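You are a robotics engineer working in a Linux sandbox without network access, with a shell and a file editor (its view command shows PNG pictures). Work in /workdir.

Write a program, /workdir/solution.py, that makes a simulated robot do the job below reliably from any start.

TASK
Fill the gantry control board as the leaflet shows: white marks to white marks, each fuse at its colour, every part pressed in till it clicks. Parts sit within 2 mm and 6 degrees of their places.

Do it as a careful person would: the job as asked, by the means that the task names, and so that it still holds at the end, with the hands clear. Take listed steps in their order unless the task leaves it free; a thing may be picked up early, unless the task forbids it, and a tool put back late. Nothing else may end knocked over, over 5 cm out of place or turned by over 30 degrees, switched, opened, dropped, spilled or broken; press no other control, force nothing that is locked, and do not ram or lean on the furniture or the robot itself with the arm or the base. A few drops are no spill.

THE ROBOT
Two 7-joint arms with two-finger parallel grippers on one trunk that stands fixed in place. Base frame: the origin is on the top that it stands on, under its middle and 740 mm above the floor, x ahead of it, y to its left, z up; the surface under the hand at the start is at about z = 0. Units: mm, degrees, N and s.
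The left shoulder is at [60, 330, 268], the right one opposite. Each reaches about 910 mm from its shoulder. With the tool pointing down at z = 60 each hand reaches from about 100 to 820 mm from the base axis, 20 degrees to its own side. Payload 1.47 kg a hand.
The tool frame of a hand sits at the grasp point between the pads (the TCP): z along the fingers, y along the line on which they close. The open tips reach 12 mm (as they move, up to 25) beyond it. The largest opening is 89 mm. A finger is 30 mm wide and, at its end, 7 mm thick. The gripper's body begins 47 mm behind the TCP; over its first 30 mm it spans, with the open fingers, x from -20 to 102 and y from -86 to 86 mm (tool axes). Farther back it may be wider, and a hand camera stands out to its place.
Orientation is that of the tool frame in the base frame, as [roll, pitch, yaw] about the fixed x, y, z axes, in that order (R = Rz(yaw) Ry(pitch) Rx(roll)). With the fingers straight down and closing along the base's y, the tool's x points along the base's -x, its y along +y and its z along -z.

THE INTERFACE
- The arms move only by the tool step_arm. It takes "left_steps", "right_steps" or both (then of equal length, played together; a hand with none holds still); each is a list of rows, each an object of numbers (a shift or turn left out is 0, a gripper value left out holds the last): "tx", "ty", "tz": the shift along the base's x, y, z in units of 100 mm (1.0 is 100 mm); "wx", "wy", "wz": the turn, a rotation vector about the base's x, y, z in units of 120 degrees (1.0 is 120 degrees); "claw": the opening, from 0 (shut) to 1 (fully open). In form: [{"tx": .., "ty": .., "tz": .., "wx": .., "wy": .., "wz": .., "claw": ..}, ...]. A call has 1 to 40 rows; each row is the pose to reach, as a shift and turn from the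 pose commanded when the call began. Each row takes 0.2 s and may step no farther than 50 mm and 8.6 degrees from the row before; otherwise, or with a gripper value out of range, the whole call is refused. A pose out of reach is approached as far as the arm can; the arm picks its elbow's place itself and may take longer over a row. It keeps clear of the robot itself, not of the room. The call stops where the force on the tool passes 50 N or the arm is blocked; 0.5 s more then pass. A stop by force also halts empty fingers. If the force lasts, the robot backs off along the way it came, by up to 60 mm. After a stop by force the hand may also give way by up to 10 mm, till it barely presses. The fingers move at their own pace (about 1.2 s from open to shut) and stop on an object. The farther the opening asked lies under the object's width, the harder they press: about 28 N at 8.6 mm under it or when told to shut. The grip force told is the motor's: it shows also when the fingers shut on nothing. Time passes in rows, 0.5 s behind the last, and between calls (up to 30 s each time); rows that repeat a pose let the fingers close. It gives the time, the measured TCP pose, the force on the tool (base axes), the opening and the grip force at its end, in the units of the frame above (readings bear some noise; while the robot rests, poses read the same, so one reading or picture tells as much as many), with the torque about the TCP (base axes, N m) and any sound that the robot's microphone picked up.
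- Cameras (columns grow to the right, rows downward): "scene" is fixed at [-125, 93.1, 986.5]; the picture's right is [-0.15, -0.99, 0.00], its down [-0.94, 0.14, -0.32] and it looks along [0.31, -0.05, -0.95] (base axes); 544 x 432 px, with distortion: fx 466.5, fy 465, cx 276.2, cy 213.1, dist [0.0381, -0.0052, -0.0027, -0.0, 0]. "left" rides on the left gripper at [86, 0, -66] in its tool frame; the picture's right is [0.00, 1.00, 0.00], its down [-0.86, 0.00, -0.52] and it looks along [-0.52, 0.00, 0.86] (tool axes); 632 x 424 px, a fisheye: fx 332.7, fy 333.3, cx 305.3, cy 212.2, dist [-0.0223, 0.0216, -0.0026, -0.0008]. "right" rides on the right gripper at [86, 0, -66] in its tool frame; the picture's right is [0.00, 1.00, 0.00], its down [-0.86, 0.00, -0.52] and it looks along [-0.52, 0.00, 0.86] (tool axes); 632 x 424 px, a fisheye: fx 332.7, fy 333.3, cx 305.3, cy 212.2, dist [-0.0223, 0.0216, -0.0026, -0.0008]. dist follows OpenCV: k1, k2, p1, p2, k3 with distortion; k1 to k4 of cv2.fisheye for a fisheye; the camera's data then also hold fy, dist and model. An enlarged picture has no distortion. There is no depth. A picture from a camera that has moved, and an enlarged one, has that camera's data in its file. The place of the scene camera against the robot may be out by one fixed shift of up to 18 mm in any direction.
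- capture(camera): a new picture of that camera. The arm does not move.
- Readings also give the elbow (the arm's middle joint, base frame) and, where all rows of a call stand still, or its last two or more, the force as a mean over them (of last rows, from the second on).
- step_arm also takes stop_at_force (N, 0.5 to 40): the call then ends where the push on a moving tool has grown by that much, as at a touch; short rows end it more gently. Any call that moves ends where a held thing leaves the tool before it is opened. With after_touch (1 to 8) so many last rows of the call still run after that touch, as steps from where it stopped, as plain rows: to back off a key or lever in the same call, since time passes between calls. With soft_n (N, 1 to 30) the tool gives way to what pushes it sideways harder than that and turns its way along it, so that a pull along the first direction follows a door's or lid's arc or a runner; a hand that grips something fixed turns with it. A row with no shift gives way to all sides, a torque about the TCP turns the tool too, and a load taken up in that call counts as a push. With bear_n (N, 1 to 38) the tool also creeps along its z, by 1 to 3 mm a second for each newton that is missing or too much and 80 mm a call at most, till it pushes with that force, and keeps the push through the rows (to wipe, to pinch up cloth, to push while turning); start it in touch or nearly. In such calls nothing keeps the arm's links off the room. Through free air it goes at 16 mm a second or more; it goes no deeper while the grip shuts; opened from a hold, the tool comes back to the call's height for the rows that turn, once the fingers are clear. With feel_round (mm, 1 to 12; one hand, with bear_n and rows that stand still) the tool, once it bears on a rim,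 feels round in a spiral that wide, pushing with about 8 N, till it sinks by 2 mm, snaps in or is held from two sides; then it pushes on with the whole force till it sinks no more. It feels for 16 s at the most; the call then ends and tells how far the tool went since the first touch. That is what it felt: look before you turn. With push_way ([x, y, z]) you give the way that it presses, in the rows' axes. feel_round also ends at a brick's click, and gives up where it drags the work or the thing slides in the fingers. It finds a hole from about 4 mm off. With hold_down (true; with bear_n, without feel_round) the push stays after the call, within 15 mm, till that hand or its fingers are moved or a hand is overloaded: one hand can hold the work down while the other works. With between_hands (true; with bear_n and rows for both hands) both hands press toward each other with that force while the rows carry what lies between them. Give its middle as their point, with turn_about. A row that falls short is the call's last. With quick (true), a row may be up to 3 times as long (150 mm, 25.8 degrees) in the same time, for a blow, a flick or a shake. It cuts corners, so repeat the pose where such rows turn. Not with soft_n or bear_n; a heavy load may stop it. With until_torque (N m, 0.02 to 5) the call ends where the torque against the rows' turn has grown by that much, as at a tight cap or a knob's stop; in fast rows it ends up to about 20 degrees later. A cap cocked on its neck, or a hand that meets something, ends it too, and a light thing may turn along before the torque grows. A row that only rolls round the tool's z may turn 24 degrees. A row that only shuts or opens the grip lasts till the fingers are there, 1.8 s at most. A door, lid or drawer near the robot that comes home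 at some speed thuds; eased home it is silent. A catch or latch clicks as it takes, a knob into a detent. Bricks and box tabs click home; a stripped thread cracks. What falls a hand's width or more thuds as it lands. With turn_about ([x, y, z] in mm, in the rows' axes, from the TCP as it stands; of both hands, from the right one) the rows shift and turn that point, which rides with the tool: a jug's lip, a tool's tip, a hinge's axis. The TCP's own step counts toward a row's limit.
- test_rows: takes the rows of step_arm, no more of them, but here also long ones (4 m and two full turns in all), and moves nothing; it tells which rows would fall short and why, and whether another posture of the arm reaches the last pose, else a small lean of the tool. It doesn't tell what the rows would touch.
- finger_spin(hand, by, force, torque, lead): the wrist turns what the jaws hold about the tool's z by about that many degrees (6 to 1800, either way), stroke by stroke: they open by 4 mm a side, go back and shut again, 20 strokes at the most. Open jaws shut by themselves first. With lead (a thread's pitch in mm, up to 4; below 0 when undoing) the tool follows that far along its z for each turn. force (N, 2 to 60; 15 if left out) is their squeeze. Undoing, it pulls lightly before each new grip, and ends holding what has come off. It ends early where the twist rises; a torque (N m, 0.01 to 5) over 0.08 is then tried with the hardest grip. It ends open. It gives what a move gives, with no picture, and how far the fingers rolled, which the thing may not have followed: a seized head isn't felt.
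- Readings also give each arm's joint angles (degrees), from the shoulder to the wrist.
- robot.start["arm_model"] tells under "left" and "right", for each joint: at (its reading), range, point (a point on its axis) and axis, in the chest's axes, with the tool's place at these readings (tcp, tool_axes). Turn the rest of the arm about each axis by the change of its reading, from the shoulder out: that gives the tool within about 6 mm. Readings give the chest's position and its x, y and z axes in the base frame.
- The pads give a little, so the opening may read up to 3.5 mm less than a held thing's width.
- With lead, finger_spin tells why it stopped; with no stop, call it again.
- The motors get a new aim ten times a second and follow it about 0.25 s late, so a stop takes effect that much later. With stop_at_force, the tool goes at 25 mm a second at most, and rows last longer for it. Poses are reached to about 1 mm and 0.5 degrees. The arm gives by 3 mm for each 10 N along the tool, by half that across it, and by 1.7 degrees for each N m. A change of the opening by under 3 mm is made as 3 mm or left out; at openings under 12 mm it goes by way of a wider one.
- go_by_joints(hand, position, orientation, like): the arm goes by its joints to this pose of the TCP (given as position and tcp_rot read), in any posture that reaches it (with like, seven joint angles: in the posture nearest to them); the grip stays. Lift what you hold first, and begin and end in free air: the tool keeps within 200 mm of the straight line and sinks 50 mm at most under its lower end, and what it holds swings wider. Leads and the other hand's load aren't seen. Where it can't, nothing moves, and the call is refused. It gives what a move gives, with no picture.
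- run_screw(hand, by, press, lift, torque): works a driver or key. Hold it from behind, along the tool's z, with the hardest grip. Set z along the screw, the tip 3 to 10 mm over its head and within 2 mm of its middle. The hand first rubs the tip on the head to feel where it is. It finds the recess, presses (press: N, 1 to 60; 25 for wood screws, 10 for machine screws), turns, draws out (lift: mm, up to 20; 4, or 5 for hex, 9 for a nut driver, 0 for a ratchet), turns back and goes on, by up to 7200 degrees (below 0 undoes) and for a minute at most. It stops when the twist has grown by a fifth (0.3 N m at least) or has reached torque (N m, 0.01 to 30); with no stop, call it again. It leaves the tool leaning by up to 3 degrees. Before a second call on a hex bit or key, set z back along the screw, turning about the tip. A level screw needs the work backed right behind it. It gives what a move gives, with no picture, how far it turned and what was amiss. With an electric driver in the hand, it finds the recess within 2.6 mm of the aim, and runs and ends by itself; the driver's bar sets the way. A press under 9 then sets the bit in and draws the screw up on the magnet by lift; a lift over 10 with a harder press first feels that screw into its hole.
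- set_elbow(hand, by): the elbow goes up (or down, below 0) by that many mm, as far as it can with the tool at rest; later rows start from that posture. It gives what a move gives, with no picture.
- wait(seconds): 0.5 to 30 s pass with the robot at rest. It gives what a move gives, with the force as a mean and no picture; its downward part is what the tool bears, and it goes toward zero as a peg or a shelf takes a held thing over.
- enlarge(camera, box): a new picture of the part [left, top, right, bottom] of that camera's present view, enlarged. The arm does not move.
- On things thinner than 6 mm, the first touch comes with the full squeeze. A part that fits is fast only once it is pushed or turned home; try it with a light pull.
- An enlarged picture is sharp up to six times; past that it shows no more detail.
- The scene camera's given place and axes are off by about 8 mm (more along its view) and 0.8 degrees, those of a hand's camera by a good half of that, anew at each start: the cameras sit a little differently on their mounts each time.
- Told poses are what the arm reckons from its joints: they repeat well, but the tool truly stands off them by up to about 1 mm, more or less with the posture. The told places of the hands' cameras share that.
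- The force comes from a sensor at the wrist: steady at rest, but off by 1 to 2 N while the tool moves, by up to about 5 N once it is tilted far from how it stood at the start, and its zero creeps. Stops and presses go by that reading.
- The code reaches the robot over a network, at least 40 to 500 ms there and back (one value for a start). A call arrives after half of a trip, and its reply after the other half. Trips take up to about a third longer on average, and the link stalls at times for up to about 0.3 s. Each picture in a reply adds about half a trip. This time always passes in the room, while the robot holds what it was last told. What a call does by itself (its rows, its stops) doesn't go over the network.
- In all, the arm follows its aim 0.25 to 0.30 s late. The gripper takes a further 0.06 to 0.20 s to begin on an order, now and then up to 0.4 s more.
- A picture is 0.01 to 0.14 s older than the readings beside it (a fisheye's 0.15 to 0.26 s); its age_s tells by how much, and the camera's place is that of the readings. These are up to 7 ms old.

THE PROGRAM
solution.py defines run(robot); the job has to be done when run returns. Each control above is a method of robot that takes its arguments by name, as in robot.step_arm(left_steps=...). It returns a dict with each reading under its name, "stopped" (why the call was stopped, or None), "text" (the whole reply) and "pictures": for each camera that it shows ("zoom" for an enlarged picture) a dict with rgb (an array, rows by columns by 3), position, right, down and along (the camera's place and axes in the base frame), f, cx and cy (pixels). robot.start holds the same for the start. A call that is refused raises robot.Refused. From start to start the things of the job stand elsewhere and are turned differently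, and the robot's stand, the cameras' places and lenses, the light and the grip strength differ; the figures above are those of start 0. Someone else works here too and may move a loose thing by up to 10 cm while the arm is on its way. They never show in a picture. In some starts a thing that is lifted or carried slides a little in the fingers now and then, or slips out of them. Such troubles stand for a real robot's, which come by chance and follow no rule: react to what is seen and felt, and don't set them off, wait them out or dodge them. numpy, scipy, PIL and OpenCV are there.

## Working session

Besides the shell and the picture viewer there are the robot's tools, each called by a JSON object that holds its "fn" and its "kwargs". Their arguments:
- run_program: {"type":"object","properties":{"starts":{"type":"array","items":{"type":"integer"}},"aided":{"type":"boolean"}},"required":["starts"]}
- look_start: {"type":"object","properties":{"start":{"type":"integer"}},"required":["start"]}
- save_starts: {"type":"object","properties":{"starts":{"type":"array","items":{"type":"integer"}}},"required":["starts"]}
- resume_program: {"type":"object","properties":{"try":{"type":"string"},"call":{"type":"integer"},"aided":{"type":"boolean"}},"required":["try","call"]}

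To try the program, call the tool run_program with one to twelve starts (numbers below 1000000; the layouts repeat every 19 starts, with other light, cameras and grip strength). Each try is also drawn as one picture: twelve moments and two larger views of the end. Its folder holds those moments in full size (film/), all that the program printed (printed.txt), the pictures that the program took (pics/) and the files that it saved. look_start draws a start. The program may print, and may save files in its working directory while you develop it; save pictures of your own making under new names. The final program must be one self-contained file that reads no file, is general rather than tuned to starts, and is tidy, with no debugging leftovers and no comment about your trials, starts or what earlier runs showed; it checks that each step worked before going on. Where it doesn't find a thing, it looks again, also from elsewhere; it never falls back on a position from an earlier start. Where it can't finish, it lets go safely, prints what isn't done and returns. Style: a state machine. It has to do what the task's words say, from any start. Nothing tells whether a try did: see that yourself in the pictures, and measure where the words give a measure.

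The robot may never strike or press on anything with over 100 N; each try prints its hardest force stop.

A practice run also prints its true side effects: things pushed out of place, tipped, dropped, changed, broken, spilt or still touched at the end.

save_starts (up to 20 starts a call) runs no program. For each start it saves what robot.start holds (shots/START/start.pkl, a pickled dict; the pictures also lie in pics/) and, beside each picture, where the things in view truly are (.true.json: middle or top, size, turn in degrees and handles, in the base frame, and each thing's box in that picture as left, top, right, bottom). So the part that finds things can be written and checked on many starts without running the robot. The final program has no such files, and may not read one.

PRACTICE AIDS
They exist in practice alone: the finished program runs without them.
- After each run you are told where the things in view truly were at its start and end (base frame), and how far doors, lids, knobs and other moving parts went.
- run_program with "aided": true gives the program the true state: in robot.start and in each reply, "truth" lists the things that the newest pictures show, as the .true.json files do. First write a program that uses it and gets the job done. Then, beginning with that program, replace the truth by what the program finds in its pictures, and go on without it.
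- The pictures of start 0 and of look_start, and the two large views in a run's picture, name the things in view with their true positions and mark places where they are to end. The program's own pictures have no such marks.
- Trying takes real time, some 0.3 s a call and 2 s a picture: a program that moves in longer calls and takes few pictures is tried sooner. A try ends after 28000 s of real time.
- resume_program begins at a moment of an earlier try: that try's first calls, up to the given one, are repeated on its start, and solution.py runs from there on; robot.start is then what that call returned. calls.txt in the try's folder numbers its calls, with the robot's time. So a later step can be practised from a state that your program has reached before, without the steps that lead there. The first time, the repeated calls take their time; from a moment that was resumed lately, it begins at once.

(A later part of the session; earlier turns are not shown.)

```bash
cd /workdir; cat src/i_*.py src/l_*.py
```

```text
# ------------------------------------------------------------ looking round

class Scout:
    """Takes the cameras round the table and keeps the bench up to date."""

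    TILES = [(hand, np.array([x, y, 0.0])) for hand, ys in (('left', (425, 210)), ('right', (-5, -220)))
             for y, way in zip(ys, (1, -1)) for x in (130, 340, 530)[::way]]

    def __init__(self, mover):
        self.mover, self.rig, self.bench = mover, mover.rig, mover.bench
        self.mistaken, self.tours = [], 0

    def look(self, hand, point, radius, but=None):
        """A view that knows what stands in its way."""
        view = self.rig.look(hand, point, radius)
        if self.bench.leaflet is not None:
            view.blockers.append((CARD, self.bench.leaflet @ CARD_IN_LEAFLET))
        view.blockers += [(part.kind.shape, part.pose) for socket, part in self.bench.seated.items() if socket is not but]
        return view

    def overlook(self, hand, point, radius):
        """A wide view from high up, with the fingers opened out of its way."""
        if self.rig.opening(hand) < FULL_OPENING - 5:
            self.rig.grip(hand, FULL_OPENING)
        return self.look(hand, point, radius)

    def tour(self):
        """Views of the whole table: from straight above at first, from a new side each later time."""
        slants, bearings = ((0, 15, 30), range(0, 360, 60)) if not self.tours else (
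            (22, 10), [110 * self.tours + a for a in (-40, 0, 40)])
        self.tours += 1
        views = []
        for hand, spot in self.TILES:
            if works(self.mover.face, hand, spot, 430, slants, bearings, range(0, 360, 90)):
                views.append((hand, self.overlook(hand, spot, 165)))
        return views

    def calibrate_cameras(self):
        """Find how each camera sits on its hand, by looking at the board from all sides."""
        middle, views = apply(self.bench.board, BOARD.middle), []
        for hand in HANDS[::-1]:
            body, stations = self.mover.body(hand), []
            for bearing in range(0, 360, 72):
                pose = axes(level(bearing), -Z, np.r_[min(middle[0], 235), middle[1], 175] + 20 * level(bearing))
                posture = self.mover.posture(hand, pose, body)
                if posture and posture[1] < 3 and least_gap(posed(pose, body), self.bench.obstacles()) > Mover.AIR:
                    stations.append((pose, posture[0]))
            way = np.sign(self.rig.joints(hand)[6]) or 1
            for pose, joints in sorted(stations, key=lambda station: -way * station[1][6]):
                if works(self.mover.go, hand, pose, joints):
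                    views.append((hand, self.look(hand, middle, 135)))
        self.bench.board, self.rig.correction = calibrate(views, self.bench.board)

    def survey(self):
        """Find the board, the leaflet, the holder and the loose parts."""
        tour, errors = self.tour(), dict(self.rig.correction)
        views = [view for _, view in tour]
        if self.bench.leaflet is None:
            self.bench.board = find_flat(views, COARSE_BOARD)
            if self.bench.board is None:
                raise Trouble('the board is not in sight')
            self.bench.board[2, 3] = 0.0
            self.calibrate_cameras()
            for hand, view in tour:
                view.camera = view.camera @ inverse(errors[hand]) @ self.rig.correction[hand]
        leaflet = find_leaflet(views)
        if leaflet is None and self.bench.leaflet is None:
            raise Trouble('the leaflet is not in sight')
        if leaflet is not None:
            self.bench.leaflet = leaflet
            for view in views:
                view.blockers.append((CARD, leaflet @ CARD_IN_LEAFLET))
        holder = find_holder(views)
        if holder is not None:
            self.bench.holder = holder
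        self.take_stock(views)

    def chance(self, part):
        """How far a sighting is to be believed: less on the crowded board, beyond
        the own bench, and where nothing was found before."""
        misleading = self.bench.off_board(part.middle) == 0 or not -370 < part.middle[1] - self.bench.board[1, 3] < 320
        wrong = sum(part.kind is other.kind and norm((part.middle - other.middle)[:2]) < 12 for other in self.mistaken)
        return 0.6 ** (misleading + wrong)

    def take_stock(self, views, near=None):
        """Add the parts that these views show to what is known. Weak sightings, those beyond the
        number still missing and mere spots in the colour of a missing part are kept as doubtful."""
        missing = [socket.kind for socket in SOCKETS if socket not in self.bench.seated]
        seen = [part for view in views for part in find_parts(view, [kind for kind in KINDS if kind in missing], self.bench)]
        known, self.bench.loose, self.bench.doubtful = self.bench.loose, [], []
        for part in seen + known:
            part.worth *= self.chance(part) if part in seen else 0.5 if self.should_show(views, part) else 1.0
        for part in distinct(part for part in seen + known if not self.bench.clashes(part)):
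            if part.kind in missing and (part.worth > LEAST_WORTH or part in known):
                missing.remove(part.kind)
                self.bench.loose.append(part)
            elif part in seen:
                self.bench.doubtful.append(part)
        for kind in KINDS:
            self.bench.doubtful += self.guesses(views, kind, near) if kind in missing else []

    def guesses(self, views, kind, near):
        """Where a part might lie that has the look of none at rest; the nearer to a point, the likelier."""
        guesses = []
        others = [*self.bench.seated.values(), *self.bench.loose, *(part for part in self.bench.doubtful if part.kind is kind)]
        for spot, strength in (found for view in views for found in spots_of(view, kind, others)):
            guess = Part(kind, about_middle(kind.shape, np.eye(4), np.r_[spot[:2], self.bench.floor(spot) + 0.4 * kind.shape.span]))
            nearness = 1.0 if near is None else np.exp(-norm((spot - near)[:2]) / 100)
            guesses.append(replace(guess, worth=LEAST_WORTH * min(2 * strength, 1.0) * nearness * self.chance(guess) ** 2))
        return [guess for guess in distinct(guesses)[:3] if guess.worth > 0.01]

    @staticmethod
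    def should_show(views, part):
        return any(view.shows(part.hull, 25).all() for view in views)

    @staticmethod
    def nearer_hand(point):
        return 'left' if point[1] > 20 else 'right'

    def search_near(self, point):
        """Look over the table round a point."""
        hand = self.nearer_hand(point)
        self.mover.face(hand, point, 380)
        self.take_stock([self.overlook(hand, point, 150)], point)

    def inspect(self, part):
        """Measure a part from two sides. Gives None where it is not there."""
        hand, middle = self.nearer_hand(part.middle), part.middle
        self.mover.face(hand, middle, 215, (20, 10, 35))
        views = [self.look(hand, middle, 42)]
        first = heading(views[0].eye - middle)
        if works(self.mover.face, hand, middle, 215, (30, 42), [first + a for a in (180, 135, -135, 90, -90)]):
            views.append(self.look(hand, middle, 42))
        return measure(views, part.kind, middle, self.bench)

    def confirmed(self, part, careful):
        """A sighting made sure of and entered as a loose part. Where nothing
        is there, the table round it is searched instead and None is given."""
        plain = not careful and part.worth > 0.45 and part.kind.rests[0] is Z and lean(part.pose[:3, 2]) < 10
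        seen, trusted = part if plain else self.inspect(part), part in self.bench.loose
        (self.bench.loose if trusted else self.bench.doubtful).remove(part)
        if seen and not self.bench.clashes(seen):
            self.bench.loose.append(self.bench.grounded(seen))
            return self.bench.loose[-1]
        self.mistaken.append(part)
        if trusted:
            self.search_near(part.middle)
        return None


# --------------------------------------------------------------- the job

@dataclass
class Effort:
    """What has been spent on the present step."""
    states: int = 0
    troubles: int = 0
    mishaps: int = 0
    misses: int = 0
    tours: int = 0
    nudges: int = 0
    presses: int = 0


class Job:
    """The state machine: each state is a method that gives the next state."""

    MOST = Effort(states=120, troubles=14, mishaps=3, misses=4, tours=3, nudges=7, presses=2)
    MOST_REVIEWS_WITHOUT_GAIN = 3
    # How high a seated part may seem to stand, without and with a click.
    HOME = (2.0, 3.0)

    def __init__(self, robot):
        self.rig, self.bench = Rig(robot), Bench()
        self.mover = Mover(self.rig, self.bench)
        self.scout, self.planner = Scout(self.mover), Planner(self.mover)
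        self.hands = Hands(self.mover, self.scout, self.planner)
        self.socket = self.part = self.move = self.taking = self.last_seen = None
        self.agenda, self.done, self.done_at_reviews = list(SOCKETS), [], []
        self.spent, self.clicked = Effort(), False

    def run(self):
        state = self.begin
        while state:
            self.spent.states += 1
            if self.spent.states == self.MOST.states:
                state = self.give_up
            elif self.spent.states == self.MOST.states + 10:
                state = self.finish
            try:
                state = state()
            except (Trouble, ArithmeticError, LookupError, ValueError, cv2.error) as trouble:
                print(f'{self.socket.name if self.socket else "Survey"}: {trouble}.')
                self.spent.troubles += 1
                state = self.give_up if self.spent.troubles == self.MOST.troubles else self.recover

    def begin(self):
        for hand in HANDS:
            works(self.rig.glide, hand, moved(self.rig.tool(hand), max(0, 320 - self.rig.tool(hand)[2, 3]) * Z))
        return self.survey

    def survey(self):
        if self.spent.tours == self.MOST.tours:
            return self.give_up
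        self.spent.tours, self.spent.misses = self.spent.tours + 1, 0
        self.scout.survey()
        return self.locate if self.socket else self.choose

    def choose(self):
        """Turn to the leaflet's next step."""
        self.socket = self.part = self.move = None
        self.spent, self.clicked = Effort(), False
        self.planner.barred.clear()
        if (self.rig.pops or not self.agenda) and self.done_at_reviews.count(len(self.done)) < self.MOST_REVIEWS_WITHOUT_GAIN:
            return self.review
        if not self.agenda:
            return self.finish
        self.socket = self.agenda.pop(0)
        return self.verify if self.socket in self.bench.seated else self.locate

    def review(self):
        """Look over the seated parts again, at the end or when one was heard to come out.
        Those that may have come loose are taken up anew, and so are the steps that failed."""
        pops, self.rig.pops = self.rig.pops, []
        self.done_at_reviews.append(len(self.done))
        self.done = [socket for socket in self.done
                     if all(norm((self.bench.seated[socket].middle - pop)[:2]) > 70 for pop in pops)
                     and any(height < self.HOME[True] for height in self.hands.heights(socket))]
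        self.agenda = [socket for socket in SOCKETS if socket not in self.done]
        return self.choose if self.agenda else self.finish

    def locate(self):
        """Choose the loose part to take next, and measure it closely unless it plainly stands upright.
        What lies close to the socket goes first, as it could not be got at later."""
        kind, self.move = self.socket.kind, None
        parts = (self.spent.mishaps < self.MOST.mishaps and self.bench.crowding(self.socket)
                 or [part for part in self.bench.loose if part.kind is kind]
                 or [part for part in self.bench.doubtful if part.kind is kind])
        if not parts or self.spent.misses >= self.MOST.misses:
            return self.survey
        self.part = max(parts, key=lambda part: (part.kind is not kind, part.worth))
        self.part = self.scout.confirmed(self.part, self.spent.mishaps > 0)
        self.spent.misses = 0 if self.part else self.spent.misses + 1
        return self.approach if self.part else self.locate

    def search(self):
        self.spent.mishaps += 1
        self.scout.search_near(self.last_seen)
        return self.locate

    def approach(self):
        self.move = self.planner.picking(self.part, self.socket if self.part.kind is self.socket.kind else None)
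        if not self.move:
            return self.make_room
        if works(self.hands.hover, self.move):
            return self.aim
        self.planner.bar(self.move, 25.0)
        return self.approach

    def make_room(self):
        """The fingers cannot get round the part, so a loose neighbour is moved first if one can be."""
        distances = {other: norm(other.middle - self.part.middle) for other in self.bench.loose if other is not self.part}
        for other in sorted(distances, key=distances.get):
            if distances[other] < 70 and self.planner.picking(other, None):
                self.planner.barred.clear()
                self.part = self.scout.confirmed(other, True)
                return self.approach if self.part else self.locate
        return self.nudge

    def nudge(self):
        """Push the part toward a place with more room."""
        if self.spent.nudges == self.MOST.nudges:
            return self.give_up
        self.spent.nudges += 1
        push, self.move = self.planner.nudging(self.part) or (None, None)
        self.planner.barred.clear()
        if not push:
            raise Trouble(f'the fingers have no room round the {self.part.kind.name}')
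        self.hands.nudge(self.part, push, self.move)
        self.part, self.move = self.scout.confirmed(self.part, True), None
        return self.approach if self.part else self.locate

    def aim(self):
        """Measure the part once more from the fingers' place over it."""
        part = self.part
        seen = self.hands.sight_loose(self.move.hand, part)
        if not seen or self.spent.misses == self.MOST.misses:
            self.planner.bar(self.move)
            part.worth, self.last_seen = 0.1, part.middle
            return self.search
        distance, angle = gap(part.pose, seen.pose)
        part.pose = seen.pose
        if distance < 2.5 and angle < 12:
            return self.pick
        self.spent.misses += 1
        return self.approach

    def pick(self):
        self.hands.pick(self.part, self.move)
        return self.route

    def route(self):
        """See how the part sits in the fingers, and choose its way from there."""
        hands, obstacles, self.move = self.hands, self.bench.obstacles(), None
        shows = hands.sight_held()
        self.spent.mishaps += not shows
        if not shows or hands.kind is not self.socket.kind:
            return self.lay_down
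        self.move = self.planner.seating(hands.hand, hands.grasp, self.socket, obstacles)
        if self.move:
            return self.insert
        for taken in self.planner.takings(hands.hand, hands.grasp, self.socket, obstacles)[:2]:
            self.move, self.taking = self.planner.meeting(hands.hand, hands.grasp, taken) or (None, None)
            if self.move:
                return self.pass_over
        return self.lay_down

    def pass_over(self):
        self.hands.pass_over(self.move, self.taking)
        return self.route

    def lay_down(self):
        hands = self.hands
        self.move = self.planner.setting_down(hands.hand, hands.kind, hands.grasp)
        if not self.move:
            raise Trouble('there is no free spot on the table')
        self.part = hands.lay_down(self.move)
        return self.locate if self.spent.states < self.MOST.states else self.give_up

    def insert(self):
        self.clicked = self.hands.insert(self.socket, self.move)
        return self.release

    def release(self):
        """Leave the part in its socket."""
        self.bench.seated[self.socket] = Part(self.socket.kind, self.bench.board @ self.socket.seat)
        self.part = self.move = None
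        self.spent.presses = 0
        self.hands.let_go(7)
        return self.verify

    def verify(self):
        """A part is home when it has clicked, or been pressed once more, and shows at
        the height of its seat. One that will not go home is taken for a loose one."""
        height = next(self.hands.heights(self.socket), None)
        if height is not None and height < self.HOME[self.clicked] and (self.clicked or self.spent.presses):
            self.done.append(self.socket)
            return self.choose
        if height is not None and self.spent.presses < self.MOST.presses:
            return self.press
        self.last_seen, self.clicked = self.bench.seated.pop(self.socket).middle, False
        return self.search

    def press(self):
        self.spent.presses += 1
        self.move = self.planner.pressing(self.socket)
        if self.move:
            self.clicked |= self.hands.press_home(self.move)
        return self.verify

    def recover(self):
        """Go on from what the hands now hold."""
        hands, move, self.move = self.hands, self.move, None
        if not self.socket:
            return self.begin
        if hands.grasp and self.rig.grip(hands.hand, 0) < 1.0:
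            self.last_seen = hands.held().middle
            if norm(hands.held().pose[:3, 3] - apply(self.bench.board, self.socket.seat[:3, 3])) < 20:
                return self.release
            hands.let_go(20)
            return self.search
        for hand in HANDS:
            if self.rig.tool(hand)[2, 3] < 70:
                works(hands.rise, hand, 40)
        self.spent.mishaps += 1
        if move:
            self.planner.bar(move)
        if hands.grasp:
            return self.route if self.spent.mishaps % self.MOST.mishaps and hands.grips(hands.hand, hands.grasp.hold) else self.lay_down
        if self.part:
            self.part.worth = 0.0
        return self.verify if self.socket in self.bench.seated else self.locate

    def give_up(self):
        self.spent.states = max(self.spent.states, self.MOST.states)
        if self.hands.grasp:
            return self.lay_down
        return self.choose if self.socket else self.finish

    def finish(self):
        """Leave the hands empty and clear of the work, and tell what is not done."""
        steps = [self.hands.lower_and_let_go] if self.hands.grasp else []
        for step in steps + [partial(self.mover.park, hand) for hand in HANDS]:
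            try:
                step()
            except Trouble as trouble:
                print(f'Finish: {trouble}.')
        missing = [socket.name for socket in SOCKETS if socket not in self.done]
        print('Not done: ' + ', '.join(missing) if missing else 'All parts are seated.')


def run(robot):
    Job(robot).run()
```

```bash
cd /workdir; cat src/j_*.py
```

```text
# ------------------------------------------------------------------ grasps

STANDOFF = 26.0
LEAST_CONTACT, LEAST_SEATING_CONTACT = 11.0, 30.0
MOST_SEATING_LEAN = 27.0
# The room round a part as a grasp is tried: how much wider than the part the fingers
# open, how far they stay from other things, and what that costs.
ROOMS = ((13.0, 3.0, 0.0), (9.0, 2.0, 0.7), (6.0, 0.8, 2.0))


@dataclass(eq=False)
class Grasp:
    """A hold with the tool's pose and the held face's points, both in the part's frame."""
    hold: Hold
    tool: np.ndarray
    face: np.ndarray
    cost: float
    opening: float = 0.0

    def contact(self):
        """The area on which a pad bears."""
        x, _, z = apply(inverse(self.tool), self.face).T
        beyond = np.maximum(np.c_[np.abs(x) - PAD_HALF_WIDTH, z - tip_reach(self.hold.width)] + 3, 0)
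        return self.hold.area * (np.linalg.norm(beyond, axis=1) < 3).mean()

    def squared(self, kind):
        """The grasp with the pads flat on the held faces and those midway between them."""
        on_sleeve = kind.round and not self.hold.spare
        across = unit(self.tool[:3, 1] * ((1, 1, 0) if on_sleeve else np.eye(3)[self.hold.axis]))
        position = self.tool[:3, 3] + across * (across @ (self.hold.middle - self.tool[:3, 3]))
        along = unit(np.cross(self.tool[:3, 0], across))
        face = apply(turn(Z, heading(across) - 90), self.hold.points) if on_sleeve else self.face
        return replace(self, tool=axes(np.cross(across, along), along, position), face=face)

    def boxes(self, opening=None):
        """The room that the hand takes as it opens and shuts, in the tool's frame."""
        opening = opening or self.opening
        return np.vstack([finger_boxes(self.hold.width, opening), palm_boxes(opening)])


def approaches(kind, way, tilts, slides):
    """Grasps with the fingers pointing about this way (in the part's frame) and their
    tips just level with the held faces; the plainest first."""
    grasps = []
    for hold in kind.holds:
        rolls = (0,) if not kind.round else range(0, 180, 15) if abs(way[2]) > 0.9 else (heading(way),)
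        for roll, side, tilt in itertools.product(rolls, (1, -1), tilts):
            across, face = side * turn(Z, roll)[:3, hold.axis], apply(turn(Z, roll), hold.points)
            along = apply(turn(across, tilt), unit(way - (way @ across) * across))
            if along @ way > 0.55:
                tool = axes(np.cross(across, along), along, hold.middle)
                side_reach, _, top = apply(inverse(tool), face).min(0) / 0.92
                cost = (np.degrees(np.arccos(min(along @ way, 1))) / 22) ** 2 + 1.5 * hold.spare
                grasps += [Grasp(hold, tool @ shift(slide, 0, top - tip_reach(hold.width)), face, cost + abs(slide) / 15)
                           for slide in slides if abs(slide) + side_reach < PAD_HALF_WIDTH - 2]
    return sorted(grasps, key=lambda grasp: grasp.cost)


def sunk(kind, grasp, opening, obstacles, clearance):
    """An approach taken as deep as the obstacles (in the part's frame) let it go, or None."""
    hand, fingers = grasp.boxes(opening), finger_boxes(grasp.hold.width + 1, opening)

    def free(depth):
        tool = grasp.tool @ shift(z=depth)
        return (least_gap(posed(tool, hand), obstacles, 5) > clearance
                and (kind.round or box_gaps(posed(tool, fingers), kind.shape.boxes).min() > 0.4))

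    extent = np.ptp(apply(inverse(grasp.tool), grasp.face)[:, 2]) / 0.92
    depth = wanted = deepest = min(kind.grip_depth, extent + (4 if kind.round else 2))
    if not free(wanted):
        depth = 2.0
        if not free(depth):
            return None
        for _ in range(5):
            middle = (depth + deepest) / 2
            depth, deepest = (middle, deepest) if free(middle) else (depth, middle)
    grasp = Grasp(grasp.hold, grasp.tool @ shift(z=depth), grasp.face, grasp.cost, opening)
    if grasp.contact() < LEAST_CONTACT:
        return None
    grasp.cost += 30 / grasp.contact() + 4 * (1 - depth / wanted) ** 2
    return grasp


def widened(boxes, margin):
    """The boxes, grown sideways but not upward."""
    boxes = boxes.copy()
    boxes[:, 3:6] += margin * np.sqrt(np.maximum(1 - boxes[:, 12:15] ** 2, 0))
    return boxes


@dataclass(eq=False)
class Move:
    """A hand's pose with the joint angles for it, and the cost of the way that it belongs to."""
    cost: float
    hand: str
    pose: np.ndarray
    joints: np.ndarray
    grasp: Grasp = None


@dataclass
class Push:
    """The tool's first pose, its shift from there and the fingers' opening."""
    cost: float
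    pose: np.ndarray
    way: np.ndarray
    opening: float


def cheapest(moves):
    return min((move for move in moves if move), key=lambda move: move.cost, default=None)


class Planner:
    """Chooses how a part gets from where it lies into its socket."""

    PASSING, SETTING_DOWN = 2.5, 9.0

    def __init__(self, mover):
        self.mover, self.rig, self.bench = mover, mover.rig, mover.bench
        self.barred = []

    def bar(self, move, within=5.0):
        """Keep off a move that turned out not to work, and off those within some mm of it."""
        self.barred.append((move, within))

    def move(self, hand, pose, grasp=None):
        """The move to a pose while the other arm is parked, or None."""
        if any(hand == move.hand and (np.array(gap(pose, move.pose)) < (within, 9)).all() for move, within in self.barred):
            return None
        posture = self.mover.posture(hand, pose, hand_boxes(grasp.opening if grasp else 0))
        stretch = max(0, norm((pose[:3, 3] - self.rig.arms[hand].foot)[:2]) - 420) / 400
        return posture and Move(posture[1] + stretch, hand, pose, posture[0], grasp)

    def seating(self, hand, grasp, socket, obstacles):
        """The move that seats a part which is held like this, or None."""
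        tilt, moves = lean(-grasp.tool[:3, 2]), []
        if tilt > MOST_SEATING_LEAN or grasp.hold.spare or grasp.contact() < LEAST_SEATING_CONTACT:
            return None
        for half_turn in socket.kind.turns:
            pose = self.bench.board @ socket.seat @ turn(Z, half_turn) @ grasp.tool
            if least_gap(posed(pose, grasp.boxes(grasp.hold.width + 7)), obstacles, 5) > 0.3:
                moves.append(self.move(hand, pose, grasp))
        move = cheapest(moves)
        if move:
            stripe_hidden = socket.kind.round * (np.degrees(np.arccos(np.clip(-grasp.tool[1, 0], -1, 1))) / 35) ** 2
            off_centre = max(0, norm(apply(grasp.tool, tip_reach(grasp.hold.width) * Z)[:2]) - 7)
            move.cost += (tilt / 15) ** 2 + (45 / grasp.contact()) ** 2 + (off_centre / 8) ** 2 + stripe_hidden
        return move

    def takings(self, giver, given, socket, obstacles):
        """The grasps with which the other hand could take a part over and seat it; the best first."""
        kind, grasps = socket.kind, []
        giving = np.vstack([posed(given.tool @ shift(z=-back), given.boxes(given.hold.width + 9)) for back in (0, STANDOFF)])
        for grasp in approaches(kind, -Z, (0, -12, 12), (0, -6, 6)):
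            if grasps and grasp.cost > min(found.cost for found in grasps) + 0.5:
                break
            grasp = not grasp.hold.spare and sunk(kind, grasp, grasp.hold.width + 11, giving, 2.5)
            if grasp and least_gap(posed(grasp.tool @ shift(z=-STANDOFF), grasp.boxes()), giving, 9) > 6:
                seating = self.seating(OTHER[giver], grasp, socket, obstacles)
                if seating:
                    grasp.cost += seating.cost
                    grasps.append(grasp)
        return sorted(grasps, key=lambda grasp: grasp.cost)

    def onward_cost(self, hand, grasp, socket, obstacles):
        """What it takes to get a part that is held like this into its socket; with no socket, out of the way."""
        if not socket:
            return self.SETTING_DOWN
        seating = self.seating(hand, grasp, socket, obstacles)
        if seating:
            return min(seating.cost, self.SETTING_DOWN)
        takings = lean(-grasp.tool[:3, 2]) > 40 and self.takings(hand, grasp, socket, obstacles)
        return min(self.PASSING + takings[0].cost, self.SETTING_DOWN) if takings else self.SETTING_DOWN

    def picking(self, part, socket):
        """The best move to take a loose part, or None."""
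        obstacles, best = self.bench.obstacles(part), None
        near = obstacles[point_gaps(part.middle[None], obstacles)[0] < 200]
        around = [posed(inverse(part.pose), widened(near, margin)) for _, margin, _ in ROOMS]
        least_onward = self.SETTING_DOWN if not socket else self.PASSING + 0.5 if lean(part.pose[:3, 2]) > 75 else 0.0
        for approach in approaches(part.kind, -part.pose[2, :3], (0, -12, 12, -24, 24, -36, 36, -48, 48),
                                   (0, -6, 6, -12, 12, -17.5, 17.5, -22, 22)):
            if best and approach.cost + least_onward > best.cost - 0.5:
                break
            grasps = []
            for (wider, _, cost), boxes in zip(ROOMS, around):
                if not grasps or grasps[-1].cost > approach.cost + cost + 1.5:
                    grasp = sunk(part.kind, approach, approach.hold.width + wider, boxes, 0.4)
                    if grasp:
                        grasp.cost += cost
                        grasps.append(grasp)
            grasp = cheapest(grasps)
            for hand in HANDS if grasp else ():
                move = self.move(hand, part.pose @ grasp.tool, grasp)
                if move and not (best and move.cost + grasp.cost + least_onward > best.cost):
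                    move.cost += grasp.cost + self.onward_cost(hand, grasp, socket, obstacles)
                    best = cheapest([best, move])
        return best

    def pushes(self, part, way, obstacles):
        """The ways to push a part in one direction, with the shut fingers or with the lower one of
        a tilted hand. The more room the part has at the end, the less a push costs."""
        bottom, top = part.hull[:, 2].min(), part.hull[:, 2].max()
        shifts, backs = np.arange(0.0, 100.0, 3.0)[:, None] * way, np.arange(45.0, 0.0, -0.75)[:, None] * -way
        ends = np.r_[part.middle[:2], bottom + 2] + shifts
        room = point_gaps(ends, obstacles).min(1)
        costs = (np.maximum(part.kind.shape.span + 14 - room, 0) + shifts @ way / 20
                 + [3 * (self.bench.floor(end) < bottom - 3) for end in ends])
        slides = np.cumprod(room > min(room[0], *(np.ptp(part.hull @ level(a)) / 2 for a in range(0, 180, 10))) - 1)
        for tilt, roll, aside, tips in itertools.product((0, -18, 18), (90, 0), (0, -4, 4), {bottom + 2, max(bottom + 2, top - 4)}):
            opening, pose = FULL_OPENING * (tilt != 0), axes(level(heading(way) + roll), -Z) @ turn(X, tilt)
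            tip = apply(pose, (0, np.sign(tilt) * (opening + FINGER_THICKNESS) / 2, tip_reach(opening)))
            pose = placed(pose, np.r_[part.middle[:2], tips + abs(tilt) / 18] + aside * np.cross(Z, way) - tip)
            fingers = posed(pose, finger_boxes(opening, opening))
            back = backs[np.cumprod(gaps_along(fingers, backs, part.boxes) > 1.2).sum() - 1]
            free = np.cumprod(gaps_along(fingers, back + shifts[slides > 0], obstacles) > 0.4).sum()
            if free > 2:
                best = 2 + costs[2:free].argmin()
                cost = costs[best] + abs(tilt) / 12 + (roll == 0) + abs(aside) / 4 + (tips - bottom) / 10
                yield Push(cost, moved(pose, back), shifts[best] + 1.2 * way, opening)

    def nudging(self, part):
        """The best push for a part that is hemmed in, and the move to where it begins; or None."""
        obstacles = self.bench.obstacles(part)
        above = block(about(280, part.middle[0]), about(280, part.middle[1]), (part.hull[:, 2].min() + 1.5, 200))
        near = obstacles[box_gaps(obstacles, above[None])[:, 0] < 0]
        pushes = [push for bearing in range(0, 360, 15) for push in self.pushes(part, level(bearing), near)]
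        for push in sorted(pushes, key=lambda push: push.cost)[:60]:
            steps, palm = np.linspace(0 * push.way, push.way, 5), palm_boxes(push.opening)
            move = cheapest(self.move(hand, pose) for hand in HANDS for pose in (push.pose, push.pose @ turn(Z, 180))
                            if gaps_along(posed(pose, palm), steps, obstacles).min() > 2)
            if move:
                return push, move
        return None

    def meeting(self, giver, given, taken):
        """The giver's and the taker's moves for passing a part from one grasp to the other, or None."""
        taker, obstacles, options = OTHER[giver], self.bench.obstacles(), []
        inward, to_giver = {hand: -SIDE[hand] * Y for hand in HANDS}, inverse(taken.tool) @ given.tool
        for tilt, swivel, roll in itertools.product(range(0, 91, 15), (0, -25, 25), range(0, 360, 15)):
            taking = turn(Z, swivel) @ turn(np.cross(inward[taker], Z), tilt) @ axes(level(roll), -Z)
            ways = {taker: taking[:3, 2], giver: (taking @ to_giver)[:3, 2]}
            if ways[giver][2] < 0.2 and (tilt or not swivel):
                options.append((sum(norm(ways[hand] - unit(inward[hand] - Z + 0.2 * X)) ** 2 for hand in HANDS), taking))
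        places = [np.array([x, y, z]) for x, z in ((290, 105), (290, 150), (260, 210)) for y in (0, -60, -120)]
        risks = [place[2] / 100 + abs(place[1]) / 150 + max(0, 1.5 - self.bench.off_board(place) / 40) for place in places]
        best = None
        for count, (cost, taking) in enumerate(sorted(options, key=lambda option: option[0])):
            for risk, place in sorted(zip(risks, places), key=lambda option: option[0]):
                if best and (2 * cost + risk > best[0] - 0.5 or count > 40):
                    break
                poses = {taker: placed(taking, place), giver: placed(taking, place) @ to_giver}
                bodies = {taker: taken.boxes(), giver: given.boxes(given.hold.width + 9)}
                if all(least_gap(posed(poses[hand], bodies[hand]), obstacles) > Mover.AIR + 3 for hand in HANDS):
                    moves = [self.move(giver, poses[giver], given), self.move(taker, poses[taker], taken)]
                    if all(moves) and self.mover.room_between(
                            giver, moves[0].joints, bodies[giver], moves[1].joints, bodies[taker]) > Mover.AIR:
                        total = 2 * cost + risk + sum(move.cost for move in moves)
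                        best = min(best or (np.inf,), (total, *moves), key=lambda option: option[0])
        return best and best[1:]

    def setting_down(self, hand, kind, grasp):
        """The move that lays a held part on a free spot of the table, or None."""
        obstacles, rests, moves = self.bench.obstacles(), [], []
        ups = [unit(-grasp.tool[:3, 2] * (1, 1, 0) + 1e-6 * X)] if kind.round else [X, -X, Y, -Y, Z, -Z]
        for up in ups + [-grasp.tool[:3, 2]]:
            tilt, bottom = lean(-(tipped(up) @ grasp.tool)[:3, 2]), (kind.shape.hull @ up).min()
            hand_low = box_gaps(posed(shift(z=300) @ tipped(up) @ grasp.tool, grasp.boxes()), TABLE).min() - 300
            steady = kind.round or any(abs(up @ rest) > 0.99 for rest in kind.rests)
            rests.append(((tilt / 25) ** 2 + max(0, bottom - hand_low) + 3 * (not steady), shift(z=-min(bottom, hand_low)) @ tipped(up)))
        rest = min(rests, key=lambda option: option[0])[1]
        spots = np.array([(x, y, 40.0) for x in range(170, 460, 20) for y in range(-240, 420, 20)])
        room = point_gaps(spots * (1, 1, 0), obstacles[1:]).min(1)
        from_foot = np.min([np.linalg.norm(spots - arm.foot, axis=1) for arm in self.rig.arms.values()], axis=0)
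        cost = ((np.maximum(0, 70 - room) / 15) ** 2 + (np.maximum(0, 260 - from_foot) / 50) ** 2
                + np.linalg.norm(spots[:, :2] - (310, 60 * SIDE[hand] + 30), axis=1) / 120)
        for i in np.argsort(cost)[:30:3]:
            for yaw in range(-180, 180, 30):
                pose = shift(*spots[i, :2]) @ turn(Z, yaw) @ rest @ grasp.tool
                move = least_gap(posed(pose, grasp.boxes()), obstacles[1:]) > 8 and self.move(hand, pose, grasp)
                if move:
                    move.cost += cost[i] + abs(yaw) / 120
                    moves.append(move)
            if len(moves) > 12:
                break
        return cheapest(moves)

    def pressing(self, socket):
        """The move that sets the shut fingertips on a seated part, or None."""
        top = apply(self.bench.board @ socket.seat, (*socket.kind.holds[0].middle[:2], socket.kind.shape.high[2]))
        poses = [axes(level(yaw), -Z, top + tip_reach(0) * Z) for yaw in range(0, 360, 90)]
        obstacles = self.bench.obstacles(self.bench.seated[socket])
        return cheapest(self.move(hand, pose) for hand in HANDS for pose in poses
                        if least_gap(posed(pose, hand_boxes(0)), obstacles) > 2)
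```

```bash
cd /workdir; cat src/k_*.py; ls dev; cat dev/go.sh dev/x.sh dev/build.sh dev/tr.sh dev/sum.sh
```

```text
# ---------------------------------------------------------- handling parts

class Hands:
    """Takes, passes, lays down and seats one part at a time."""

    # For each try at a socket: how far toward the camera it begins, as the part's place is least sure
    # that way; the push; and how widely the part feels round for its hole.
    TRIES = ((0, 28, 3), (1.2, 28, 3), (-1.2, 34, 3), (0, 34, 5))

    def __init__(self, mover, scout, planner):
        self.mover, self.scout, self.planner = mover, scout, planner
        self.rig, self.bench = mover.rig, mover.bench
        self.hand, self.kind, self.grasp = HANDS[0], None, None

    def note_hold(self, hand, kind=None, grasp=None):
        self.hand, self.kind, self.grasp = hand, kind, grasp
        for each in HANDS:
            self.mover.held[each] = Part(kind, inverse(grasp.tool)) if grasp and each == hand else None

    def held(self):
        """The held part as it now stands in the base frame."""
        return Part(self.kind, self.rig.tool(self.hand) @ inverse(self.grasp.tool))

    def grips(self, hand, hold):
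        return max(hold.width - 4.0, 1.0) < self.rig.opening(hand) < hold.width + 1.5

    def check_hold(self):
        if not self.grips(self.hand, self.grasp.hold):
            raise Trouble(f'the {self.kind.name} has slipped in the {self.hand} hand')

    def short_of(self, move, way):
        """The hand, the pose and the joint angles of a move that is shifted some way."""
        pose = moved(move.pose, way)
        joints = self.rig.arms[move.hand].solve(pose, move.joints)
        if joints is None:
            raise Trouble(f'the {move.hand} arm has no posture for that pose')
        return move.hand, pose, joints

    def adjust(self, hand, pose):
        """Make a short, exact move."""
        self.mover.swing(hand, pose, self.rig.joints(hand))

    def rise(self, hand, height):
        """Lift a hand: straight up if it can, else backward, else by the shoulder alone."""
        for up in (height, height / 2):
            for pose in (moved(self.rig.aim[hand], up * Z), self.rig.aim[hand] @ shift(z=-up)):
                if self.rig.reaches(hand, pose):
                    return self.rig.glide(hand, pose, 10.0)
        arm, now = self.rig.arms[hand], self.rig.joints(hand)
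        joints = now - (0, height / 12, 0, 0, 0, 0, 0)
        return self.rig.swing(hand, arm.pose(joints) @ inverse(arm.pose(now)) @ self.rig.tool(hand), joints)

    def close_in(self, hand, pose, beyond=0.0):
        """Slide the open fingers round a part. A touch near the end of the way is the floor under it."""
        if not self.rig.reaches(hand, pose):
            raise Trouble(f'the {hand} hand would meet the robot')
        if self.rig.feel(hand, pose @ shift(z=beyond)):
            short = apply(inverse(self.rig.tool(hand)), pose[:3, 3])[2]
            self.adjust(hand, self.rig.tool(hand) @ shift(z=-0.7 if short < 2.5 else -STANDOFF + short))
            if short >= 2.5:
                raise Trouble(f'the {hand} fingers met something {short:.0f} mm early')
        else:
            self.rig.check_arrival(hand, pose @ shift(z=beyond), None)

    def shut_on(self, hand, part, grasp):
        """Grip a part, and give the grasp as it came about."""
        self.rig.grip(hand, 0)
        if not self.grips(hand, grasp.hold):
            width = self.rig.opening(hand)
            self.rig.grip(hand, grasp.opening)
            raise Trouble(f'the {hand} fingers shut to {width:.0f} mm and not on the {part.kind.name}')
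        astray = apply(inverse(part.pose @ grasp.tool), self.rig.tool(hand)[:3, 3])
        return replace(grasp, tool=grasp.tool @ shift(astray[0], 0, astray[2]))

    def hover(self, move):
        """Bring the open fingers over a loose part."""
        self.rig.grip(move.hand, move.grasp.opening)
        self.mover.go(*self.short_of(move, -STANDOFF * move.pose[:3, 2]))

    def sight_loose(self, hand, part):
        """The part as it shows under the hovering fingers, or None where it is gone."""
        view = self.scout.look(hand, part.middle, part.kind.shape.span + 14)
        turns = [turn(Z, quarter + a) for quarter in (0, 90, 180, 270) for a in range(-12, 13, 4)]
        seen = followed(view, self.bench.grounded(part), resting(part), turns, 7)
        return seen if (seen.worth > 0.25 and seen.support > 0.52) or (seen.worth > 0.12 and seen.support > 0.7) else None

    def pick(self, part, move):
        hand, pose = move.hand, part.pose @ move.grasp.tool
        self.adjust(hand, pose @ shift(z=-STANDOFF))
        tips = box_gaps(posed(pose, move.grasp.boxes()), TABLE).min() - self.bench.floor(part.middle)
        self.close_in(hand, pose, 2.0 if -2 < tips < 1.5 else 0.0)
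        self.note_hold(hand, part.kind, self.shut_on(hand, part, move.grasp))
        self.bench.loose.remove(part)
        self.rise(hand, 65)
        self.check_hold()

    def nudge(self, part, push, move):
        """Push a loose part some way with the fingertips."""
        hand = move.hand
        self.rig.grip(hand, push.opening)
        self.mover.go(*self.short_of(move, -40 * move.pose[:3, 2]))
        self.close_in(hand, move.pose)
        self.rig.creep(hand, push.way, 6.0)
        self.adjust(hand, moved(self.rig.tool(hand), -1.5 * unit(push.way)))
        part.pose = moved(part.pose, (self.rig.tool(hand) - move.pose)[:3, 3] * (1, 1, 0))
        self.rig.glide(hand, self.rig.aim[hand] @ shift(z=-40), 10.0)

    def measure_held(self, view, play, least_support):
        """Measure how the part sits in the fingers. Tells whether it shows there as it should."""
        self.check_hold()
        self.grasp = self.grasp.squared(self.kind)
        tool = self.rig.tool(self.hand)
        seen = in_fingers(view, self.held(), tool, play)
        if seen.support > least_support:
            self.note_hold(self.hand, self.kind, replace(self.grasp, tool=inverse(seen.pose) @ tool))
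        return seen.support > least_support

    def sight_held(self):
        return self.measure_held(self.scout.look(self.hand, self.held().middle, self.kind.shape.span + 8), 0.6, 0.45)

    def pass_over(self, giving, taking):
        """Pass the held part to the other hand."""
        giver, taker, grasp = giving.hand, taking.hand, taking.grasp
        self.mover.go(giver, giving.pose, giving.joints)
        self.check_hold()
        self.rig.grip(taker, grasp.opening)
        _, far, joints = self.short_of(taking, -(STANDOFF + 35) * taking.pose[:3, 2])
        self.mover.travel(taker, far, joints)
        try:
            taken = self.take_over(taking)
        except Trouble:
            self.rig.glide(taker, far, 10.0)
            raise
        self.rig.grip(giver, self.grasp.hold.width + 9)
        self.note_hold(taker, self.kind, taken)
        self.rig.glide(giver, self.rig.aim[giver] @ shift(z=-STANDOFF - 35), 10.0)
        self.check_hold()

    def take_over(self, taking):
        """Shut the free hand on the part that the other holds out to it."""
        taker, grasp, expected = taking.hand, taking.grasp, taking.pose @ inverse(taking.grasp.tool)
        self.adjust(taker, taking.pose @ shift(z=-STANDOFF))
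        part = self.held()
        view = self.scout.look(taker, part.middle, part.kind.shape.span + 10)
        view.blockers.append((finger_shape(self.rig.opening(self.hand)), self.rig.tool(self.hand)))
        part = followed(view, part, loose_in_roll(part, spring(1.0, 2.0)), [np.eye(4)], 5)
        if part.support < 0.4 or norm(part.middle - apply(expected, self.kind.shape.middle)) > (5 if part.support > 0.8 else 3):
            raise Trouble(f'the {self.kind.name} has slid in the {self.hand} hand')
        if part.kind.round:
            roll = heading(apply(inverse(placed(part.pose, (0, 0, 0))), expected[:3, 0]))
            grasp = replace(grasp, tool=turn(Z, roll) @ grasp.tool)
        self.adjust(taker, part.pose @ grasp.tool @ shift(z=-STANDOFF))
        self.close_in(taker, part.pose @ grasp.tool)
        return self.shut_on(taker, part, grasp)

    def lay_down(self, move):
        """Lay the held part on the table, and give it as it then lies."""
        hand = self.hand
        self.mover.go(*self.short_of(move, 35 * Z))
        self.rig.feel(hand, moved(move.pose, -3 * Z))
        if self.rig.tool(hand)[2, 3] > move.pose[2, 3] + 12:
            self.rise(hand, 30)
            raise Trouble('the spot on the table is not free')
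        self.bench.loose.append(self.held())
        self.let_go(10)
        return self.bench.loose[-1]

    def let_go(self, wider):
        """Open the fingers this much wider than the part, and lift them off it."""
        hand = self.hand
        self.rig.grip(hand, self.grasp.hold.width + wider)
        self.note_hold(hand)
        self.rise(hand, 35)

    def lower_and_let_go(self):
        """Set the held part down on whatever is under it."""
        tool = self.rig.tool(self.hand)
        self.rig.feel(self.hand, moved(tool, -tool[2, 3] * Z))
        self.let_go(10)

    def sight_board(self, view, part):
        """The board's pose as a close view shows it behind a part, or None."""
        view.blockers.append((part.kind.shape, part.pose))
        fit = fit_edges([view], BOARD, self.bench.board, spring((1.5, 1.5, 0.4), (0.1, 0.1, 0.2)), (2, 1, 0.5))
        view.blockers.pop()
        return fit.pose if fit.support > 0.3 else None

    def sight_socket(self, socket, move, play=0.3, least_support=0.5):
        """The tool's pose that seats the held part, from one picture of it and the socket."""
        view = self.scout.look(self.hand, (self.held().middle + apply(self.bench.board, socket.seat[:3, 3])) / 2, 46)
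        if not self.measure_held(view, play, least_support):
            raise Trouble(f'the {self.kind.name} does not show in the {self.hand} hand as it should')
        board = self.sight_board(view, self.held())
        if board is None:
            raise Trouble('the board does not show well')
        goal = min((board @ socket.seat @ turn(Z, a) @ self.grasp.tool for a in self.kind.turns),
                   key=lambda goal: gap(goal, move.pose)[1])
        if (np.array(gap(goal, move.pose)) > (6, 10)).any():
            self.rise(self.hand, 20)
            raise Trouble(f'the {self.kind.name} has shifted in the {self.hand} hand')
        return goal

    def insert(self, socket, move):
        """Put the held part into a socket and press it. Tells whether it clicked."""
        hand, pins, play = self.hand, -self.kind.shape.low[2], 0.3
        self.mover.go(*self.short_of(move, (pins + 10) * Z))
        goal = self.sight_socket(socket, move)
        for toward, force, search in self.TRIES:
            self.adjust(hand, moved(goal, (pins + 4) * Z))
            goal, play = self.sight_socket(socket, move, play), 1.5
            self.adjust(hand, moved(goal, (pins + 2.5) * Z + toward * unit(goal[:3, 0] * (1, 1, 0))))
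            if self.rig.bear(hand, force, 3, feel_round=search):
                return True
            if (self.rig.tool(hand) - goal)[2, 3] < pins / 2:
                goal = self.sight_socket(socket, replace(move, pose=goal), play, 0.2)
                if (self.rig.tool(hand) - goal)[2, 3] < pins / 2:
                    return False
            self.adjust(hand, moved(self.rig.tool(hand), 8 * Z))
        self.rise(hand, 20)
        raise Trouble(f'the {self.kind.name} does not enter {socket.name}')

    def height_seen(self, socket):
        """How far the part in a socket stands above its seat, as the hand's camera sees it; or None."""
        part = self.bench.seated[socket]
        view = self.scout.look(self.hand, part.middle, 46, socket)
        board = self.sight_board(view, part)
        if board is None:
            return None
        seat, stiffness = board @ socket.seat, spring((0.15, 0.15, 2), (1.5, 1.5, 0.5))
        seen = max((judged([view], part.kind, fit_edges([view], part.kind.shape, seat @ shift(z=z), stiffness, (1.6, 0.9, 0.5)))
                    for z in np.arange(0, 1 - part.kind.shape.low[2], 2.0)), key=lambda found: found.worth)
        return apply(inverse(seat), seen.middle)[2] - part.kind.shape.middle[2] if seen.worth > 0.25 else None

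    def heights(self, socket):
        """The same from where the hand stands and then from two other sides, wherever the part shows."""
        middle = self.bench.seated[socket].middle
        for bearings in ((), (180, 135, 225), (90, 270, 0)):
            if bearings:
                self.hand = self.scout.nearer_hand(middle)
                in_sight = works(self.mover.face, self.hand, middle, 215, (30, 40), bearings)
            else:
                ahead = apply(inverse(self.rig.camera(self.hand)), middle)
                in_sight = norm(ahead) < 260 and lean(ahead) < 28
            height = self.height_seen(socket) if in_sight else None
            if height is not None:
                yield height

    def press_home(self, move):
        """Press a part down with the shut fingertips; the move is theirs with the part seated.
        Tells whether it clicked."""
        hand = move.hand
        self.rig.grip(hand, 0)
        self.mover.go(*self.short_of(move, 25 * Z))
        self.rig.feel(hand, move.pose)
        clicked = self.rig.bear(hand, 30, 14, soft_n=4)
        self.rig.step(hand, self.rig.rows(hand, moved(self.rig.aim[hand], 45 * Z), 10.0))
        self.rig.grip(hand, 40)
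        self.hand = hand
        return clicked
__pycache__
at.py
ba0.py
build.sh
ed.py
fb.py
fitdims.py
fp.py
go.sh
h.py
kin0.py
lib.py
mont.py
show.py
spy.py
sum.sh
t_bench.py
t_black.py
t_cal.py
t_cal2.py
t_cal3.py
t_flat.py
t_follow.py
t_held.py
t_ik.py
t_kin.py
t_lean.py
t_m.py
t_miss.py
t_mos.py
t_mos2.py
t_mos3.py
t_mos4.py
t_mos5.py
t_moves.py
t_nudge.py
t_park.py
t_parts.py
t_parts2.py
t_plan.py
t_r8.py
t_roll.py
t_scan.py
t_self.py
t_self2.py
t_state.py
t_stock.py
t_stripe.py
t_stripe2.py
t_stripe3.py
t_why.py
t_x.py
t_y.py
tab.py
tr.sh
x.sh
x_drag.py
x_prof.py
x_ref.py
x_round.py
x_scan.py
x_self.py
x_survey.py
#!/bin/sh
# go.sh "args of traced": builds solution.py with the tracing wrapper
cd /workdir; (cat dev/spy.py; echo "def run(robot): traced(robot, $1)") > /tmp/x.py; dev/build.sh /tmp/x.py
#!/bin/sh
cd /workdir; cat dev/spy.py dev/$1.py > /tmp/x.py; dev/build.sh /tmp/x.py
#!/bin/sh
# build.sh [extra.py]: concatenates the sources (and an optional experiment) into solution.py
cd /workdir && cat src/*.py $1 > solution.py && python -m py_compile solution.py && wc -l solution.py
#!/bin/sh
# tr.sh run: the trace, shortened
sed -e 's/stopped in row [0-9]* ([a-z]* hand): the force on the tool changed by as much as was asked; the commanded pose now lies on the row.s line, as far along as the tool got/TOUCH/; s/ | None | \[\]//; s/ | \[\]//; s/step_arm //; s/np.float64//g; s/array//g; s/stop_at_force/saf/; s/  */ /g; s/\[ /[/g; s/ \]/]/g' /workdir/runs/$1*/trace.txt
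#!/bin/sh
# sum.sh run-prefix: sounds, troubles and detours of each try
for r in /workdir/runs/$1*; do t=$r/trace.txt
echo "== $(basename $r) snaps $(grep -c snap $t) thud $(grep -c thud $t) pop $(grep -c '| pop\|, pop' $t) refused $(grep -c REFUSED $t) lay $(grep -c '] lay_down' $t) pass $(grep -c '] pass_over' $t) press $(grep -c '] press' $t) search $(grep -c '] search' $t) survey $(grep -c '] survey' $t) review $(grep -c '] review' $t) bears $(grep -c bear_n $t)"
grep "TROUBLE\|BUG" $t | cut -c1-200
sed -n '/] review/,$p' $t | grep height | awk '{printf "%s ", ($2=="None"?"None":sprintf("%.1f",$2))} END {print ""}'
done
```

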